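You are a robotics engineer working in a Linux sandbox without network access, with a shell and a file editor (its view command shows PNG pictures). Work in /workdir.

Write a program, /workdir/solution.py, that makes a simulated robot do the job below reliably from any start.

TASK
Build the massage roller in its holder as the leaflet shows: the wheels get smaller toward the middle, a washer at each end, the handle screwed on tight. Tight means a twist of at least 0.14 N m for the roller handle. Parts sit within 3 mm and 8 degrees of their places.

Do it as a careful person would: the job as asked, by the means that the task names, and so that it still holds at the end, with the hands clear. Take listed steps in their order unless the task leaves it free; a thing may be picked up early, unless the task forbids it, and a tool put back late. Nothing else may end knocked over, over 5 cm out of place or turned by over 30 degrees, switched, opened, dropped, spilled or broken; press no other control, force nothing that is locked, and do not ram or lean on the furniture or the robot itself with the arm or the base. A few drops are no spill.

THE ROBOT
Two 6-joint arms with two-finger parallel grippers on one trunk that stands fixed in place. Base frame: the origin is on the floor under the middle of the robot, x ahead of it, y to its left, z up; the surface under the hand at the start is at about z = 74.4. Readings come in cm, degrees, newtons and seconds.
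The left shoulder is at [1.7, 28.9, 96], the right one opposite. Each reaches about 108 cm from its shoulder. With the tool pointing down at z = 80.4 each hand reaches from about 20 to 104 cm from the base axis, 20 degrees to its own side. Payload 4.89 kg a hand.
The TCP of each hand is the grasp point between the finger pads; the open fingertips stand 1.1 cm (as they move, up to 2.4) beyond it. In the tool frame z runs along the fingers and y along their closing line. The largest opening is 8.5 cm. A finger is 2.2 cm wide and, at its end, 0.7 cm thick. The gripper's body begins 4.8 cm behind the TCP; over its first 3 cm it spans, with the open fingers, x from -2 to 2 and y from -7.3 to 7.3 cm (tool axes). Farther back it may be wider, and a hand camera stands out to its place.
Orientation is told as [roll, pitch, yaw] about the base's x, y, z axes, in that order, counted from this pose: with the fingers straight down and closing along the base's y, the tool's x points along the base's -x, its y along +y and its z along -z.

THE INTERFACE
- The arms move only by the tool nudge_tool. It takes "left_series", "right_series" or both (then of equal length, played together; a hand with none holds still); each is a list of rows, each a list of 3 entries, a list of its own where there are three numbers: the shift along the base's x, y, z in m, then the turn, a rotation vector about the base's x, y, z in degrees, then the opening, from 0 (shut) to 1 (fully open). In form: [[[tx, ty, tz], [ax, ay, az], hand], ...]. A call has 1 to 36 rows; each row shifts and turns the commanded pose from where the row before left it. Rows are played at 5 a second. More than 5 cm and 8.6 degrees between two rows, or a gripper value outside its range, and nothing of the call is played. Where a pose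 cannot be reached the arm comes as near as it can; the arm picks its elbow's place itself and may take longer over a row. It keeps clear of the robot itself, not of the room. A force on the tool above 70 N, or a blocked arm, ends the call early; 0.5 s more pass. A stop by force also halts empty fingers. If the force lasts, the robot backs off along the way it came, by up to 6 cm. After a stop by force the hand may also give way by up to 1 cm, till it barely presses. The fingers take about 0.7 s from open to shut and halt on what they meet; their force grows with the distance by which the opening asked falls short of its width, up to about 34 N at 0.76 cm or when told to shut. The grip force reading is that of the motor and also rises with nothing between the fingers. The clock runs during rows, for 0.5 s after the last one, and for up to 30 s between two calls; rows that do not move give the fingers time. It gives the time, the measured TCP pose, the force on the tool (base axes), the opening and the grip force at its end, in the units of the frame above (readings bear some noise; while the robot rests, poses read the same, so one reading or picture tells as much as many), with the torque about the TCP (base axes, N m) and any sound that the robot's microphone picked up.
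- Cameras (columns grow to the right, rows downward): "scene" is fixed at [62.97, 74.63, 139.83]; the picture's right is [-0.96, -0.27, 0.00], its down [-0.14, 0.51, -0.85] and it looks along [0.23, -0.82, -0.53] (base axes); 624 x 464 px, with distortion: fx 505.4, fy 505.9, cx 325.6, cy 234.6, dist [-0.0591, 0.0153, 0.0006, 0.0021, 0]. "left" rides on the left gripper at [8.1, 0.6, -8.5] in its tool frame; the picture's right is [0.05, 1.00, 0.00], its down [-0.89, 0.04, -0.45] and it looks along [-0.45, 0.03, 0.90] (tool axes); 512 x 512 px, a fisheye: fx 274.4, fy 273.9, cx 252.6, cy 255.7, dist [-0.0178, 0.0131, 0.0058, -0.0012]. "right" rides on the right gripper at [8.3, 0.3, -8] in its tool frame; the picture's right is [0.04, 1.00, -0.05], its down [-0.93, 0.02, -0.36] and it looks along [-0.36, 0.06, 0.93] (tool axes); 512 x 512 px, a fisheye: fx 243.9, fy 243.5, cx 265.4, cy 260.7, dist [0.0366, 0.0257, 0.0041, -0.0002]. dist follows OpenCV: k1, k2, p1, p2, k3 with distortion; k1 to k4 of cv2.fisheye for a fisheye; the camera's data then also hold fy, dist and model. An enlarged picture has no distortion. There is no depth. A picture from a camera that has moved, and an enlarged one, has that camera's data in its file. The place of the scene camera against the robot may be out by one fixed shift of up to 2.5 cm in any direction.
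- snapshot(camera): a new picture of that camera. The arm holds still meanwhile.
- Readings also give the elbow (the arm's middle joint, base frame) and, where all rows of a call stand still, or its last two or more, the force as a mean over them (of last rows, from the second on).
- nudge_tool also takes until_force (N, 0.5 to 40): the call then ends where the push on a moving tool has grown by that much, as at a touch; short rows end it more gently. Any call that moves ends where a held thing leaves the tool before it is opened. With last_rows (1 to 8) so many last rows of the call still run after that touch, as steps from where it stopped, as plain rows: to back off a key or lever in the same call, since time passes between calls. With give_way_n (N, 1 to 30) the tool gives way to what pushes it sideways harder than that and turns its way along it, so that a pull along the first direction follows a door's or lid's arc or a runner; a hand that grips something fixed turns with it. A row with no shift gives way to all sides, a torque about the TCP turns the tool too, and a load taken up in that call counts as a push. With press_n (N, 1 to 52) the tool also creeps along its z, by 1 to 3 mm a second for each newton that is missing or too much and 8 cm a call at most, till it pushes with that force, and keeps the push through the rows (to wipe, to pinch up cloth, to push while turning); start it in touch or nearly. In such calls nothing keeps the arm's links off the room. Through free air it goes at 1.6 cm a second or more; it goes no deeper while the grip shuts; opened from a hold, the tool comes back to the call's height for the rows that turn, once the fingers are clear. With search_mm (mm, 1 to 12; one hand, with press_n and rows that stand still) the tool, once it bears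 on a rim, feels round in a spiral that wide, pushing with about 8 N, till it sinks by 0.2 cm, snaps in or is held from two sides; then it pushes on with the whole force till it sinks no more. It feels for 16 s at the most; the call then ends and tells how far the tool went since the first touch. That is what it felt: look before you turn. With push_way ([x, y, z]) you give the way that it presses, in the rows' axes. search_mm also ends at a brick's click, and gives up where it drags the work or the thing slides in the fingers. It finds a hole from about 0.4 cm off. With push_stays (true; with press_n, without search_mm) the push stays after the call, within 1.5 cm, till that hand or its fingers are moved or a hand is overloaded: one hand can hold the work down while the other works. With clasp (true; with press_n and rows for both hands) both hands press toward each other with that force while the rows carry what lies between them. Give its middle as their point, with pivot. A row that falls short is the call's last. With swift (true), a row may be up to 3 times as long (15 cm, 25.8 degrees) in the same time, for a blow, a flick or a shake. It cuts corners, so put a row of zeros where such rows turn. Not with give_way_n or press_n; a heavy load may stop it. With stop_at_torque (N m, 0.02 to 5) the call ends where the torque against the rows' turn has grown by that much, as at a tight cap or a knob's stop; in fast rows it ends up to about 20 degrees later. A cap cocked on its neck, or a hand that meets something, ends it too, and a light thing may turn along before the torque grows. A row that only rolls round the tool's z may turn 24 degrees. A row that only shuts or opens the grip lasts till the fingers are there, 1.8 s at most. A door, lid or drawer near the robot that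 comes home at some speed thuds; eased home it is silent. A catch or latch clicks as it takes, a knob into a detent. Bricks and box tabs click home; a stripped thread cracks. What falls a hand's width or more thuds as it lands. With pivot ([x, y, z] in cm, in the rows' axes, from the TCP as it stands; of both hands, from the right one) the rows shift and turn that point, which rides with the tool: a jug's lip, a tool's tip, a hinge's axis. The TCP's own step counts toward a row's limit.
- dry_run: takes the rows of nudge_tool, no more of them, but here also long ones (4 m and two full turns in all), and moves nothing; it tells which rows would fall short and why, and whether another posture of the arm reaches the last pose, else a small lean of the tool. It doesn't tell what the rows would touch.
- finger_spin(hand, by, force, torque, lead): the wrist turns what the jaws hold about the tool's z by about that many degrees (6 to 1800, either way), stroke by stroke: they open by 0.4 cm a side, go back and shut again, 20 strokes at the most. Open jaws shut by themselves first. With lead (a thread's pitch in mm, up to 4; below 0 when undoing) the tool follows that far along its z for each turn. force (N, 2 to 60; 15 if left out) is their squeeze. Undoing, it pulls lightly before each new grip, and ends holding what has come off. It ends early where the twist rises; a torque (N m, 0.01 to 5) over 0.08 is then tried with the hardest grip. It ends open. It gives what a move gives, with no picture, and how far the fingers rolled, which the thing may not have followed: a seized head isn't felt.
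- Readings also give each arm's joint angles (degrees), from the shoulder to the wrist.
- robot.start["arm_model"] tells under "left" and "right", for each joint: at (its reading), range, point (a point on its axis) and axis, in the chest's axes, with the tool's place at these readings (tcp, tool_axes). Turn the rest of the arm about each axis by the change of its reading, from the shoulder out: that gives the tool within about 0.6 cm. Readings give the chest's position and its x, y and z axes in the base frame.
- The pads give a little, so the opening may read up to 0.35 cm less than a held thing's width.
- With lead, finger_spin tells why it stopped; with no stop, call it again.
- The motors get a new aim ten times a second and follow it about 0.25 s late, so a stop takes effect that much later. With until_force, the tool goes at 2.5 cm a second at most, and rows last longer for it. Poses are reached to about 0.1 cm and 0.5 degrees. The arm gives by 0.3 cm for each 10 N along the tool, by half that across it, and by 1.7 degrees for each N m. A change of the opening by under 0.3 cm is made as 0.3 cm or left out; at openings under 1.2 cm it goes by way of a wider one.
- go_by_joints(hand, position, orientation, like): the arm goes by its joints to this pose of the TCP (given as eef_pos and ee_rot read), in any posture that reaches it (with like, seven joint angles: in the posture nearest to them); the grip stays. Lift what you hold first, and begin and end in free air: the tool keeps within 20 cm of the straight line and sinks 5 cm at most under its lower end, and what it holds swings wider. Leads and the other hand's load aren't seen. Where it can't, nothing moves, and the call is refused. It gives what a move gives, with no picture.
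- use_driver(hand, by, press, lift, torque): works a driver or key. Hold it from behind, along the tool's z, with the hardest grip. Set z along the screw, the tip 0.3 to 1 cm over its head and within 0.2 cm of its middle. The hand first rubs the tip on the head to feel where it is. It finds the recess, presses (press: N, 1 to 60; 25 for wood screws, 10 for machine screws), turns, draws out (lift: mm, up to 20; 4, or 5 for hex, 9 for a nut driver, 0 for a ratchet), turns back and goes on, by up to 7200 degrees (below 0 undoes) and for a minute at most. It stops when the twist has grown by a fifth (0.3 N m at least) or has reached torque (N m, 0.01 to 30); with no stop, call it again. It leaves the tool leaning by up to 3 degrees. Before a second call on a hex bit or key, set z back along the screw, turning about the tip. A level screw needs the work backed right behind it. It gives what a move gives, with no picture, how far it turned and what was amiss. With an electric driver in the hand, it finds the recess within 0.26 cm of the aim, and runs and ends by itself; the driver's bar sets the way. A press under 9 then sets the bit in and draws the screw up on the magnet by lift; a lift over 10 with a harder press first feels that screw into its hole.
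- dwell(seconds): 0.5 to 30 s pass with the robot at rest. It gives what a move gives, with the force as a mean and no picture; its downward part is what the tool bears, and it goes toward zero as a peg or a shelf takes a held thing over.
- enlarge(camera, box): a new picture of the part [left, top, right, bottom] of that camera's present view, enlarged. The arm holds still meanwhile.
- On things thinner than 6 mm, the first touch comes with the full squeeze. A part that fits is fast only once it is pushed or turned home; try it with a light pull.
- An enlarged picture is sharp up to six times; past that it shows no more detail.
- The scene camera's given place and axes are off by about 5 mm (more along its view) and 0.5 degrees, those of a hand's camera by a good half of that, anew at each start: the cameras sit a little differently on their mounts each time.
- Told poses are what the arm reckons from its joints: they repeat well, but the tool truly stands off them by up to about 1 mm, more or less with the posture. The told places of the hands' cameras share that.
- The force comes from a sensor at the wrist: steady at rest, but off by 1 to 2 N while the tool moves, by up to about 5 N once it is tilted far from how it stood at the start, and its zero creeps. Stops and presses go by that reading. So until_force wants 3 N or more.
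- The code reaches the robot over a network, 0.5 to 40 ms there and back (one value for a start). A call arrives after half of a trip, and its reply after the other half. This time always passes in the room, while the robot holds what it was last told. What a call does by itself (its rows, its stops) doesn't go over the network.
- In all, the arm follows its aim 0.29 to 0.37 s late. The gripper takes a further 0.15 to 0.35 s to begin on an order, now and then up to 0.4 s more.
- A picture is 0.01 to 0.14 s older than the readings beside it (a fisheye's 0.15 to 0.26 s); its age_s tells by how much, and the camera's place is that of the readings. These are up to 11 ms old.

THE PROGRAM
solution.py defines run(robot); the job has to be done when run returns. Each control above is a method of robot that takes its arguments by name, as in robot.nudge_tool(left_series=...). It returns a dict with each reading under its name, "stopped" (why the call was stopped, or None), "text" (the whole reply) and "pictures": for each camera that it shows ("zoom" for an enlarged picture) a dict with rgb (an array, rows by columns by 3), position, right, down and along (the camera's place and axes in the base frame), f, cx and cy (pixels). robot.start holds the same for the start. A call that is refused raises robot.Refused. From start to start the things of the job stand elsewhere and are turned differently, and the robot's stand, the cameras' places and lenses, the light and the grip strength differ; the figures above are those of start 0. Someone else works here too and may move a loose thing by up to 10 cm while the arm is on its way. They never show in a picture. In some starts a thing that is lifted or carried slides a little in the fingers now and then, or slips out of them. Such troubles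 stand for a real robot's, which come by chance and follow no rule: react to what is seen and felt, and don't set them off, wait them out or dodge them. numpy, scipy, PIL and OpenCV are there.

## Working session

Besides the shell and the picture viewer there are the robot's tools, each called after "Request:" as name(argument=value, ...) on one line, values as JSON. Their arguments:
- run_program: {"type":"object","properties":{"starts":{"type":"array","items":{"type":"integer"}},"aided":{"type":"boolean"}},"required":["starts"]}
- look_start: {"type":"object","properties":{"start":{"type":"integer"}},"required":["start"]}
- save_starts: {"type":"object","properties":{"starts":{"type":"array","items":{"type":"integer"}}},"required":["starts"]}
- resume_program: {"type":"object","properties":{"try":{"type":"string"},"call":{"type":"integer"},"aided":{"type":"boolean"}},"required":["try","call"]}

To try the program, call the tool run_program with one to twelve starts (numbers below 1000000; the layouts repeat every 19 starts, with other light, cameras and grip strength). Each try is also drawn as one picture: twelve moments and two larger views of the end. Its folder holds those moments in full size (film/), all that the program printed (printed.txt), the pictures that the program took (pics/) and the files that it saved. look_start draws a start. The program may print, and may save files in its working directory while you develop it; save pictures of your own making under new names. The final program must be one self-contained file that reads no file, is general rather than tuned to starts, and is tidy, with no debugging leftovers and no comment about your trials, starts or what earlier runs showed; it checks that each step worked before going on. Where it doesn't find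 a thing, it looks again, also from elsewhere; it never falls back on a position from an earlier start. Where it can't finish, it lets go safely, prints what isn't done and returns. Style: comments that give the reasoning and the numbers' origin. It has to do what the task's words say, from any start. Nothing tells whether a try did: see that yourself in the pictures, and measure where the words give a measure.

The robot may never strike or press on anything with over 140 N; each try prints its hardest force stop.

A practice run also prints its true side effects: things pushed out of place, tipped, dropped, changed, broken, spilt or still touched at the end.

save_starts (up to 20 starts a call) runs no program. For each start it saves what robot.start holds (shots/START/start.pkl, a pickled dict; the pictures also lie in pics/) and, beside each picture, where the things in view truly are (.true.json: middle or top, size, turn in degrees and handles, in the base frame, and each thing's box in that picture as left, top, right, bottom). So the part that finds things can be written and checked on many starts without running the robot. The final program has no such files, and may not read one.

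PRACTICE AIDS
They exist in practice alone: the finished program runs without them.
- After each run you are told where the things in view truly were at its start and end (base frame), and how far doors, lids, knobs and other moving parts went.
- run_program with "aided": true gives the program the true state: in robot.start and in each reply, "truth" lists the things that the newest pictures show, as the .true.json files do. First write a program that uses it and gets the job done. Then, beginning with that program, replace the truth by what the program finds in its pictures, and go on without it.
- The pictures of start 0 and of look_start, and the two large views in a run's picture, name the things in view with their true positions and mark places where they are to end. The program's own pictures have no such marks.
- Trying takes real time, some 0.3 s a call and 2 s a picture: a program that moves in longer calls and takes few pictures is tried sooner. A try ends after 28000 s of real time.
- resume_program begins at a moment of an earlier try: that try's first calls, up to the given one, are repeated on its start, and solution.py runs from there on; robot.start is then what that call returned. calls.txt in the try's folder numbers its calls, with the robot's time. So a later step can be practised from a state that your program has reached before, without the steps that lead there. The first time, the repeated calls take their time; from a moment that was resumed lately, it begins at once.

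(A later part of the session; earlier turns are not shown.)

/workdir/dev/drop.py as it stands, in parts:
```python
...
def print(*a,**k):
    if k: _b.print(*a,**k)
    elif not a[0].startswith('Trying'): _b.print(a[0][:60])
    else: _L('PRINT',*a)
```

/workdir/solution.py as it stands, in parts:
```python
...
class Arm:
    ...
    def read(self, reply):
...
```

Request:
run_program(starts=[112,113,114,115,116,117,118,4021,15733,90417,250001,777213])

```text
start 112: the program ran to its end; ended at 739 s after 353 calls; force stops 0; side effects: none; picture: runs/023_start112/film.png
truly, at the start (base frame, cm): end washer middle [87.6, 0.5, 75.3], turned 94.0 degrees; large toothed wheel middle [79.6, 2.1, 75.6], turned -43.0 degrees; large smooth wheel middle [63.7, -34.7, 75.6], turned -9.0 degrees; small toothed wheel middle [66.8, -25.8, 75.6], turned 152.0 degrees; small smooth wheel middle [81.0, 11.8, 75.6], turned -78.0 degrees; small smooth wheel middle [77.9, -33.9, 75.6], turned -103.0 degrees; small toothed wheel middle [74.1, -8.0, 75.6], turned 118.0 degrees; large smooth wheel middle [77.8, -25.8, 75.6], turned -84.0 degrees; large toothed wheel middle [68.1, 3.9, 75.6], turned -18.0 degrees; end washer middle [86.0, -21.5, 75.3], turned 68.0 degrees; roller handle middle [84.4, -32.0, 76.2], turned -131.0 degrees
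truly, at the end (base frame, cm): end washer middle [79.1, -12.2, 94.6], turned 97.0 degrees; large toothed wheel middle [79.0, -12.2, 93.5], turned -39.0 degrees; large smooth wheel middle [79.0, -12.2, 84.9], turned -7.0 degrees; small toothed wheel middle [79.0, -12.2, 86.3], turned 158.0 degrees; small smooth wheel middle [79.0, -12.2, 89.2], turned -65.0 degrees; small smooth wheel middle [79.0, -12.2, 87.8], turned -100.0 degrees; small toothed wheel middle [79.0, -12.2, 90.6], turned 115.0 degrees; large smooth wheel middle [79.0, -12.2, 92.1], turned -80.0 degrees; large toothed wheel middle [79.0, -12.2, 83.5], turned 24.0 degrees; end washer middle [79.0, -12.2, 82.4], turned 69.0 degrees; roller handle middle [79.1, -12.3, 98.6], turned -26.0 degrees
Trying again: the large toothed wheel slipped out of the fingers.
The roller is built and its handle is tight.

start 113: the program ran to its end; ended at 749 s after 373 calls; force stops 0; side effects: none; picture: runs/023_start113/film.png
truly, at the start (base frame, cm): end washer middle [87.5, 23.0, 75.6], turned 77.0 degrees; large toothed wheel middle [69.5, -11.0, 75.9], turned -94.0 degrees; large smooth wheel middle [65.6, 32.0, 75.9], turned 129.0 degrees; small toothed wheel middle [76.7, -14.8, 75.9], turned -71.0 degrees; small smooth wheel middle [71.7, 22.9, 75.9], turned 20.0 degrees; small smooth wheel middle [67.8, -5.5, 75.9], turned 1.0 degrees; small toothed wheel middle [82.8, 33.0, 75.9], turned 96.0 degrees; large smooth wheel middle [77.3, 25.5, 75.9], turned 115.0 degrees; large toothed wheel middle [79.0, -7.6, 75.9], turned 89.0 degrees; end washer middle [91.5, 4.0, 75.3], turned -103.0 degrees; roller handle middle [86.0, -10.6, 76.5], turned 20.0 degrees; roller axle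 middle [79.7, 11.0, 86.5], turned -86.0 degrees; roller work board middle [76.7, 10.8, 76.6], turned -86.0 degrees
truly, at the end (base frame, cm): end washer middle [79.7, 11.1, 95.7], turned 80.0 degrees; large toothed wheel middle [79.7, 11.1, 84.1], turned -95.0 degrees; large smooth wheel middle [79.7, 11.1, 85.6], turned 131.0 degrees; small toothed wheel middle [79.7, 11.1, 91.5], turned -68.0 degrees; small smooth wheel middle [79.7, 11.1, 88.5], turned 12.0 degrees; small smooth wheel middle [79.7, 11.1, 90.0], turned 5.0 degrees; small toothed wheel middle [79.7, 11.0, 87.1], turned 100.0 degrees; large smooth wheel middle [79.7, 11.1, 93.0], turned 112.0 degrees; large toothed wheel middle [79.7, 11.1, 94.5], turned 102.0 degrees; end washer middle [79.7, 11.1, 82.9], turned -112.0 degrees; roller handle middle [79.7, 11.0, 99.8], turned 136.0 degrees
Trying again: the large smooth wheel slipped out of the fingers.
The roller is built and its handle is tight.

start 114: the program ran to its end; ended at 687 s after 349 calls; force stops 0; side effects: none; picture: runs/023_start114/film.png
truly, at the start (base frame, cm): end washer middle [87.9, 10.4, 75.5], turned 67.0 degrees; large toothed wheel middle [80.5, 9.7, 75.9], turned -152.0 degrees; large smooth wheel middle [65.3, -23.0, 75.9], turned -104.0 degrees; small toothed wheel middle [72.3, 10.6, 75.9], turned 4.0 degrees; small smooth wheel middle [68.0, -17.2, 75.9], turned -49.0 degrees; small smooth wheel middle [82.6, 18.6, 75.9], turned -64.0 degrees; small toothed wheel middle [81.0, -27.2, 75.9], turned 132.0 degrees; large smooth wheel middle [78.6, -12.5, 75.9], turned 132.0 degrees; large toothed wheel middle [73.5, 23.6, 75.9], turned -170.0 degrees; end washer middle [93.0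, -15.9, 74.8], turned 136.0 degrees; roller handle middle [88.9, -25.2, 76.4], turned -14.0 degrees
truly, at the end (base frame, cm): end washer middle [81.2, -3.1, 94.9], turned 68.0 degrees; large toothed wheel middle [81.2, -3.1, 93.8], turned -158.0 degrees; large smooth wheel middle [81.2, -3.1, 85.2], turned -118.0 degrees; small toothed wheel middle [81.3, -3.1, 90.9], turned 5.0 degrees; small smooth wheel middle [81.3, -3.1, 88.0], turned -58.0 degrees; small smooth wheel middle [81.3, -3.1, 89.5], turned -71.0 degrees; small toothed wheel middle [81.3, -3.1, 86.6], turned 131.0 degrees; large smooth wheel middle [81.2, -3.1, 92.4], turned 132.0 degrees; large toothed wheel middle [81.3, -3.1, 83.7], turned -157.0 degrees; end washer middle [81.3, -3.1, 82.6], turned 147.0 degrees; roller handle middle [81.3, -3.1, 98.9], turned 11.0 degrees
Trying again: the washer slipped out of the fingers.
The roller is built and its handle is tight.

start 115: the program ran to its end; ended at 681 s after 338 calls; force stops 0; side effects: none; picture: runs/023_start115/film.png
truly, at the start (base frame, cm): end washer middle [92.1, 16.5, 75.9], turned -162.0 degrees; large toothed wheel middle [70.3, 17.9, 76.2], turned -144.0 degrees; large smooth wheel middle [75.5, -16.0, 76.2], turned 8.0 degrees; small toothed wheel middle [67.9, -10.7, 76.2], turned -129.0 degrees; small smooth wheel middle [67.7, 9.8, 76.2], turned 142.0 degrees; small smooth wheel middle [72.7, -23.5, 76.2], turned -167.0 degrees; small toothed wheel middle [80.9, 18.3, 76.2], turned -48.0 degrees; large smooth wheel middle [78.6, 8.1, 76.2], turned -67.0 degrees; large toothed wheel middle [67.2, -21.3, 76.2], turned -122.0 degrees; end washer middle [89.4, -19.3, 75.2], turned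 76.0 degrees; roller handle middle [80.0, -24.2, 76.8], turned 152.0 degrees; roller axle middle [79.7, -5.8, 86.2], turned -97.0 degrees; roller work board middle [76.9, -5.5, 76.8], turned -97.0 degrees
truly, at the end (base frame, cm): end washer middle [79.6, -5.8, 94.7], turned -160.0 degrees; large toothed wheel middle [79.7, -5.8, 93.6], turned -144.0 degrees; large smooth wheel middle [79.7, -5.8, 85.2], turned 9.0 degrees; small toothed wheel middle [79.7, -5.8, 86.6], turned -129.0 degrees; small smooth wheel middle [79.7, -5.8, 89.4], turned 143.0 degrees; small smooth wheel middle [79.6, -5.8, 88.0], turned -160.0 degrees; small toothed wheel middle [79.7, -5.8, 90.8], turned -48.0 degrees; large smooth wheel middle [79.7, -5.8, 92.2], turned -69.0 degrees; large toothed wheel middle [79.7, -5.8, 83.9], turned -126.0 degrees; end washer middle [79.7, -5.8, 82.8], turned -175.0 degrees; roller handle middle [79.7, -5.8, 98.5], turned 23.0 degrees
The roller is built and its handle is tight.

start 116: the program ran to its end; ended at 696 s after 367 calls; force stops 0; side effects: none; picture: runs/023_start116/film.png
truly, at the start (base frame, cm): end washer middle [90.0, 21.5, 73.5], turned -91.0 degrees; large toothed wheel middle [82.4, 16.5, 74.6], turned 94.0 degrees; large smooth wheel middle [75.8, -8.2, 74.6], turned 20.0 degrees; small toothed wheel middle [66.4, -16.2, 74.6], turned -10.0 degrees; small smooth wheel middle [67.6, 11.8, 74.6], turned -38.0 degrees; small smooth wheel middle [76.3, 25.7, 74.6], turned 82.0 degrees; small toothed wheel middle [79.6, -24.1, 74.6], turned 83.0 degrees; large smooth wheel middle [70.3, 22.7, 74.6], turned 61.0 degrees; large toothed wheel middle [69.2, -25.0, 74.6], turned 99.0 degrees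; end washer middle [85.8, -12.1, 74.3], turned -161.0 degrees; roller handle middle [89.0, -20.7, 75.1], turned 4.0 degrees; roller axle middle [79.1, -0.1, 84.5], turned -89.0 degrees
truly, at the end (base frame, cm): end washer middle [79.1, -0.1, 93.1], turned -117.0 degrees; large toothed wheel middle [79.1, -0.1, 92.0], turned 94.0 degrees; large smooth wheel middle [79.1, -0.1, 83.6], turned 20.0 degrees; small toothed wheel middle [79.1, -0.1, 85.0], turned -9.0 degrees; small smooth wheel middle [79.1, -0.1, 86.4], turned -41.0 degrees; small smooth wheel middle [79.1, -0.1, 87.8], turned 82.0 degrees; small toothed wheel middle [79.1, -0.2, 89.2], turned 83.0 degrees; large smooth wheel middle [79.1, -0.1, 90.6], turned 63.0 degrees; large toothed wheel middle [79.1, -0.1, 82.2], turned 104.0 degrees; end washer middle [79.2, -0.1, 81.2], turned -160.0 degrees; roller handle middle [79.1, -0.1, 96.9], turned -99.0 degrees
Trying again: the small smooth wheel is no longer under the hand.
The roller is built and its handle is tight.

start 117: the program ran to its end; ended at 678 s after 331 calls; force stops 0; side effects: none; picture: runs/023_start117/film.png
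truly, at the start (base frame, cm): end washer middle [92.6, 4.7, 75.3], turned 54.0 degrees; large toothed wheel middle [67.7, -34.6, 75.6], turned -40.0 degrees; large smooth wheel middle [69.5, 8.8, 75.6], turned -95.0 degrees; small toothed wheel middle [78.2, -32.7, 75.6], turned -41.0 degrees; small smooth wheel middle [75.3, 0.3, 75.6], turned 74.0 degrees; small smooth wheel middle [69.4, -25.6, 75.6], turned -53.0 degrees; small toothed wheel middle [78.8, 12.0, 75.6], turned 113.0 degrees; large smooth wheel middle [82.6, 5.5, 75.6], turned -22.0 degrees; large toothed wheel middle [81.0, -24.0, 75.6], turned 20.0 degrees; end washer middle [89.9, -29.7, 75.3], turned -153.0 degrees; roller handle middle [89.0, -34.6, 76.2], turned -7.0 degrees
truly, at the end (base frame, cm): end washer middle [81.9, -10.6, 95.0], turned 46.0 degrees; large toothed wheel middle [81.9, -10.6, 93.9], turned -40.0 degrees; large smooth wheel middle [81.9, -10.6, 85.1], turned -94.0 degrees; small toothed wheel middle [81.9, -10.6, 91.0], turned -41.0 degrees; small smooth wheel middle [81.9, -10.6, 88.0], turned 74.0 degrees; small smooth wheel middle [81.9, -10.6, 89.5], turned -53.0 degrees; small toothed wheel middle [81.9, -10.6, 86.6], turned 110.0 degrees; large smooth wheel middle [81.9, -10.6, 92.4], turned -24.0 degrees; large toothed wheel middle [81.9, -10.6, 83.7], turned 64.0 degrees; end washer middle [82.0, -10.6, 82.5], turned -154.0 degrees; roller handle middle [81.9, -10.6, 99.1], turned -23.0 degrees
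The roller is built and its handle is tight.

start 118: the program ran to its end; ended at 684 s after 334 calls; force stops 0; side effects: none; picture: runs/023_start118/film.png
truly, at the start (base frame, cm): end washer middle [87.1, 11.6, 75.0], turned -66.0 degrees; large toothed wheel middle [69.5, 19.4, 75.4], turned -12.0 degrees; large smooth wheel middle [68.9, -19.3, 75.4], turned 45.0 degrees; small toothed wheel middle [78.2, -22.8, 75.4], turned 46.0 degrees; small smooth wheel middle [69.8, -8.5, 75.4], turned 125.0 degrees; small smooth wheel middle [81.5, 21.2, 75.4], turned 100.0 degrees; small toothed wheel middle [71.7, 8.1, 75.4], turned 121.0 degrees; large smooth wheel middle [81.0, -10.9, 75.4], turned 1.0 degrees; large toothed wheel middle [81.7, 14.1, 75.4], turned -81.0 degrees; end washer middle [91.6, -17.8, 74.3], turned -118.0 degrees; roller handle middle [86.6, -22.9, 75.9], turned -79.0 degrees; roller axle middle [81.0, -1.8, 85.4], turned -94.0 degrees
truly, at the end (base frame, cm): end washer middle [81.0, -1.8, 93.9], turned -67.0 degrees; large toothed wheel middle [81.0, -1.8, 83.0], turned -14.0 degrees; large smooth wheel middle [81.0, -1.8, 84.4], turned 47.0 degrees; small toothed wheel middle [81.0, -1.8, 85.8], turned 47.0 degrees; small smooth wheel middle [81.0, -1.8, 87.2], turned 123.0 degrees; small smooth wheel middle [81.0, -1.8, 88.6], turned 102.0 degrees; small toothed wheel middle [81.0, -1.7, 90.0], turned 121.0 degrees; large smooth wheel middle [81.0, -1.7, 91.4], turned 2.0 degrees; large toothed wheel middle [81.0, -1.7, 92.8], turned -71.0 degrees; end washer middle [81.0, -1.7, 82.0], turned -104.0 degrees; roller handle middle [81.0, -1.8, 97.8], turned 108.0 degrees
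The roller is built and its handle is tight.

start 4021: the program ran to its end; ended at 647 s after 316 calls; force stops 0; side effects: none; picture: runs/023_start4021/film.png
truly, at the start (base frame, cm): end washer middle [85.6, 19.2, 76.2], turned 5.0 degrees; large toothed wheel middle [68.3, 27.4, 76.5], turned 89.0 degrees; large smooth wheel middle [69.3, -10.9, 76.5], turned 120.0 degrees; small toothed wheel middle [72.9, 20.5, 76.5], turned 161.0 degrees; small smooth wheel middle [70.0, 0.9, 76.5], turned 89.0 degrees; small smooth wheel middle [77.8, -11.2, 76.5], turned 87.0 degrees; small toothed wheel middle [78.4, 31.0, 76.5], turned 94.0 degrees; large smooth wheel middle [79.8, 21.0, 76.5], turned -84.0 degrees; large toothed wheel middle [77.6, -5.2, 76.5], turned 15.0 degrees; end washer middle [87.9, -6.7, 76.2], turned -59.0 degrees; roller handle middle [86.9, -14.6, 77.0], turned -43.0 degrees; roller axle middle [79.9, 8.9, 86.8], turned -84.0 degrees; roller work board middle [77.0, 8.6, 77.1], turned -84.0 degrees; massage roller leaflet middle [106.2, 37.6, 88.3], turned -99.0 degrees
truly, at the end (base frame, cm): end washer middle [79.8, 8.9, 95.7], turned 5.0 degrees; large toothed wheel middle [79.8, 8.9, 94.6], turned 89.0 degrees; large smooth wheel middle [79.8, 8.9, 85.9], turned 118.0 degrees; small toothed wheel middle [79.8, 8.9, 87.4], turned 155.0 degrees; small smooth wheel middle [79.9, 8.9, 88.8], turned 90.0 degrees; small smooth wheel middle [79.9, 8.9, 90.2], turned 87.0 degrees; small toothed wheel middle [79.8, 8.9, 91.7], turned 95.0 degrees; large smooth wheel middle [79.8, 8.9, 93.2], turned -83.0 degrees; large toothed wheel middle [79.8, 8.9, 84.5], turned 12.0 degrees; end washer middle [79.8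, 8.9, 83.3], turned -52.0 degrees; roller handle middle [79.9, 8.9, 99.8], turned -36.0 degrees
The roller is built and its handle is tight.

start 15733: the program ran to its end; ended at 684 s after 328 calls; force stops 0; side effects: none; picture: runs/023_start15733/film.png
truly, at the start (base frame, cm): end washer middle [92.1, 16.5, 75.9], turned -162.0 degrees; large toothed wheel middle [70.3, 17.9, 76.2], turned -144.0 degrees; large smooth wheel middle [75.5, -16.0, 76.2], turned 8.0 degrees; small toothed wheel middle [67.9, -10.7, 76.2], turned -129.0 degrees; small smooth wheel middle [67.7, 9.8, 76.2], turned 142.0 degrees; small smooth wheel middle [72.7, -23.5, 76.2], turned -167.0 degrees; small toothed wheel middle [80.9, 18.3, 76.2], turned -48.0 degrees; large smooth wheel middle [78.6, 8.1, 76.2], turned -67.0 degrees; large toothed wheel middle [67.2, -21.3, 76.2], turned -122.0 degrees; end washer middle [89.4, -19.3, 75.2], turned 76.0 degrees; roller handle middle [80.0, -24.2, 76.8], turned 152.0 degrees; roller axle middle [79.7, -5.9, 86.2], turned -97.0 degrees
truly, at the end (base frame, cm): end washer middle [79.7, -5.9, 94.7], turned -158.0 degrees; large toothed wheel middle [79.7, -5.9, 93.6], turned -141.0 degrees; large smooth wheel middle [79.7, -5.8, 85.2], turned 14.0 degrees; small toothed wheel middle [79.7, -5.8, 86.6], turned -110.0 degrees; small smooth wheel middle [79.7, -5.9, 89.4], turned 146.0 degrees; small smooth wheel middle [79.7, -5.8, 88.0], turned -155.0 degrees; small toothed wheel middle [79.6, -5.9, 90.8], turned -35.0 degrees; large smooth wheel middle [79.7, -5.9, 92.2], turned -67.0 degrees; large toothed wheel middle [79.7, -5.9, 83.9], turned -131.0 degrees; end washer middle [79.7, -5.8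, 82.8], turned 149.0 degrees; roller handle middle [79.7, -5.9, 98.5], turned 31.0 degrees
The roller is built and its handle is tight.

start 90417: the program ran to its end; ended at 710 s after 362 calls; force stops 0; side effects: none; picture: runs/023_start90417/film.png
truly, at the start (base frame, cm): end washer middle [89.9, 7.9, 75.4], turned 134.0 degrees; large toothed wheel middle [69.3, -25.7, 76.0], turned -164.0 degrees; large smooth wheel middle [80.3, -13.0, 76.0], turned 162.0 degrees; small toothed wheel middle [70.2, -16.8, 76.0], turned 41.0 degrees; small smooth wheel middle [66.8, 12.7, 76.0], turned 101.0 degrees; small smooth wheel middle [79.1, -23.2, 76.0], turned -165.0 degrees; small toothed wheel middle [78.0, 19.0, 76.0], turned -90.0 degrees; large smooth wheel middle [75.4, 13.9, 76.0], turned 8.0 degrees; large toothed wheel middle [68.0, 21.1, 76.0], turned -23.0 degrees; end washer middle [91.7, -13.7, 75.0], turned 56.0 degrees; roller handle middle [92.1, -27.5, 76.3], turned 3.0 degrees; roller axle middle [79.6, -2.4, 85.9], turned -87.0 degrees
truly, at the end (base frame, cm): end washer middle [79.6, -2.4, 94.4], turned 136.0 degrees; large toothed wheel middle [79.6, -2.4, 83.6], turned -155.0 degrees; large smooth wheel middle [79.7, -2.4, 85.0], turned 157.0 degrees; small toothed wheel middle [79.6, -2.4, 86.4], turned 45.0 degrees; small smooth wheel middle [79.6, -2.4, 89.1], turned 114.0 degrees; small smooth wheel middle [79.6, -2.4, 87.7], turned -157.0 degrees; small toothed wheel middle [79.6, -2.4, 90.5], turned -87.0 degrees; large smooth wheel middle [79.6, -2.4, 91.9], turned 11.0 degrees; large toothed wheel middle [79.6, -2.3, 93.3], turned -23.0 degrees; end washer middle [79.6, -2.4, 82.5], turned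 57.0 degrees; roller handle middle [79.6, -2.4, 98.2], turned 162.0 degrees
The roller is built and its handle is tight.

start 250001: the program ran to its end; ended at 734 s after 353 calls; force stops 0; side effects: none; picture: runs/023_start250001/film.png
truly, at the start (base frame, cm): end washer middle [87.5, 23.0, 75.6], turned 77.0 degrees; large toothed wheel middle [69.5, -11.0, 75.9], turned -94.0 degrees; large smooth wheel middle [65.6, 32.0, 75.9], turned 129.0 degrees; small toothed wheel middle [76.7, -14.8, 75.9], turned -71.0 degrees; small smooth wheel middle [71.7, 22.9, 75.9], turned 20.0 degrees; small smooth wheel middle [67.8, -5.5, 75.9], turned 1.0 degrees; small toothed wheel middle [82.8, 33.0, 75.9], turned 96.0 degrees; large smooth wheel middle [77.3, 25.5, 75.9], turned 115.0 degrees; large toothed wheel middle [79.0, -7.6, 75.9], turned 89.0 degrees; end washer middle [91.5, 4.0, 75.3], turned -103.0 degrees; roller handle middle [86.0, -10.6, 76.5], turned 20.0 degrees; roller axle middle [79.7, 11.0, 86.5], turned -86.0 degrees
truly, at the end (base frame, cm): end washer middle [79.6, 11.0, 95.7], turned 69.0 degrees; large toothed wheel middle [79.7, 11.0, 84.1], turned -95.0 degrees; large smooth wheel middle [79.7, 11.1, 85.6], turned 131.0 degrees; small toothed wheel middle [79.6, 11.0, 91.5], turned -68.0 degrees; small smooth wheel middle [79.6, 11.0, 88.5], turned 12.0 degrees; small smooth wheel middle [79.6, 11.0, 90.0], turned 5.0 degrees; small toothed wheel middle [79.6, 11.0, 87.1], turned 113.0 degrees; large smooth wheel middle [79.6, 11.0, 93.0], turned 114.0 degrees; large toothed wheel middle [79.6, 11.0, 94.5], turned 112.0 degrees; end washer middle [79.7, 11.0, 82.9], turned -111.0 degrees; roller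 handle middle [79.7, 11.0, 99.8], turned 136.0 degrees
The roller is built and its handle is tight.

start 777213: the program ran to its end; ended at 716 s after 351 calls; force stops 0; side effects: none; picture: runs/023_start777213/film.png
truly, at the start (base frame, cm): end washer middle [87.5, 23.0, 75.6], turned 77.0 degrees; large toothed wheel middle [69.5, -11.0, 75.9], turned -94.0 degrees; large smooth wheel middle [65.6, 32.0, 75.9], turned 129.0 degrees; small toothed wheel middle [76.7, -14.8, 75.9], turned -71.0 degrees; small smooth wheel middle [71.7, 22.9, 75.9], turned 20.0 degrees; small smooth wheel middle [67.8, -5.5, 75.9], turned 1.0 degrees; small toothed wheel middle [82.8, 33.0, 75.9], turned 96.0 degrees; large smooth wheel middle [77.3, 25.5, 75.9], turned 115.0 degrees; large toothed wheel middle [79.0, -7.6, 75.9], turned 89.0 degrees; end washer middle [91.5, 4.0, 75.3], turned -103.0 degrees; roller handle middle [86.0, -10.6, 76.5], turned 20.0 degrees; roller axle middle [79.7, 11.0, 86.5], turned -86.0 degrees; roller work board middle [76.7, 10.8, 76.6], turned -86.0 degrees
truly, at the end (base frame, cm): end washer middle [79.7, 11.0, 95.7], turned 81.0 degrees; large toothed wheel middle [79.7, 11.0, 84.1], turned -89.0 degrees; large smooth wheel middle [79.8, 11.0, 85.6], turned 132.0 degrees; small toothed wheel middle [79.7, 11.1, 91.5], turned -69.0 degrees; small smooth wheel middle [79.7, 11.0, 88.5], turned 11.0 degrees; small smooth wheel middle [79.7, 11.0, 90.0], turned 4.0 degrees; small toothed wheel middle [79.7, 11.1, 87.1], turned 99.0 degrees; large smooth wheel middle [79.7, 11.0, 93.0], turned 113.0 degrees; large toothed wheel middle [79.7, 11.0, 94.5], turned 83.0 degrees; end washer middle [79.7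, 11.0, 82.9], turned -115.0 degrees; roller handle middle [79.7, 11.0, 99.8], turned 136.0 degrees
The roller is built and its handle is tight.
```

```bash
cd /workdir; cmp solution.py runs/023_start777213/solution.py && cmp solution.py runs/022_start100/solution.py && echo "solution.py is the file that was tried"; cat runs/022_*/printed.txt runs/023_*/printed.txt | sort | uniq -c; echo; grep -l slipped runs/022_*/printed.txt runs/023_*/printed.txt | wc -l; grep -lE "no longer|been moved" runs/022_*/printed.txt runs/023_*/printed.txt | wc -l
python - <<'E'
import ast,re
s=open('solution.py').read(); t=ast.parse(s)
names=[n.name for n in ast.walk(t) if isinstance(n,(ast.FunctionDef,ast.ClassDef))]
for n in t.body:
    if isinstance(n,ast.Assign):
        names+=[x.id for tg in n.targets for x in ast.walk(tg) if isinstance(x,ast.Name)]
    if isinstance(n,(ast.Import,ast.ImportFrom)):
        names+=[a.asname or a.name for a in n.names]
print('used only once:',[n for n in set(names) if len(re.findall(r'\b'+n+r'\b',s))<2])
E
grep -nE "print\(|truth|open\(|sleep|trial|start [0-9]" solution.py
```

```text
solution.py is the file that was tried
     24 The roller is built and its handle is tight.
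      1 Trying again: the handle has been moved.
      1 Trying again: the large smooth wheel is no longer under the hand.
      1 Trying again: the large smooth wheel slipped out of the fingers.
      1 Trying again: the large toothed wheel is no longer under the hand.
      1 Trying again: the large toothed wheel slipped out of the fingers.
      2 Trying again: the small smooth wheel is no longer under the hand.
      2 Trying again: the small toothed wheel slipped out of the fingers.
      2 Trying again: the washer slipped out of the fingers.

5
5
used only once: []
1302:                print(f"Trying again: {setback}.")
1328:            print(f"Stopped: {reason}.")
1330:        print("The roller is built and its handle is tight.")
1333:        print("Not done: " + ", ".join(missing) + ".")
```

View /workdir/runs/023_start112/film.png

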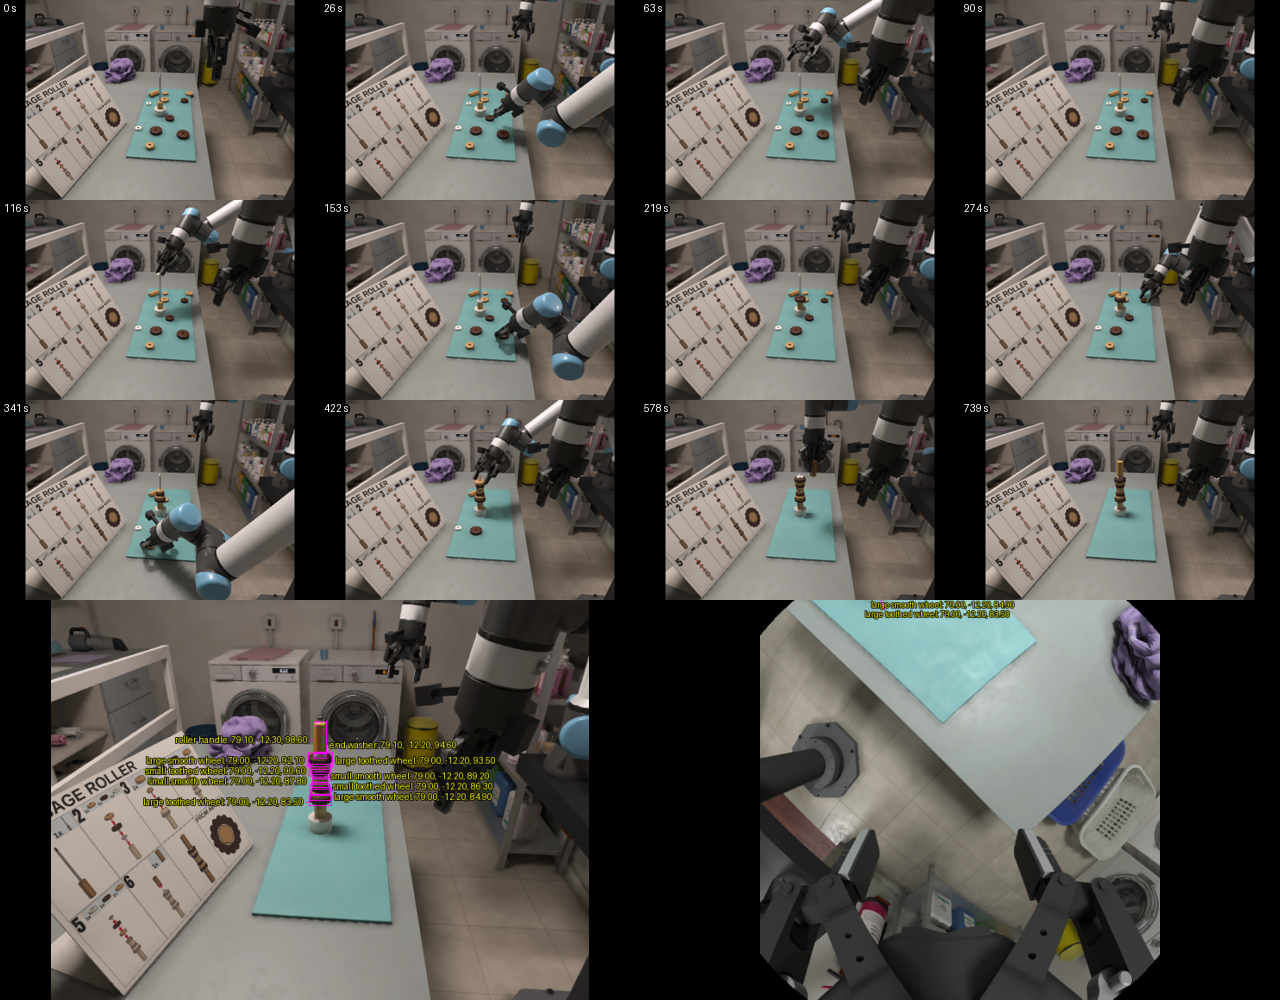

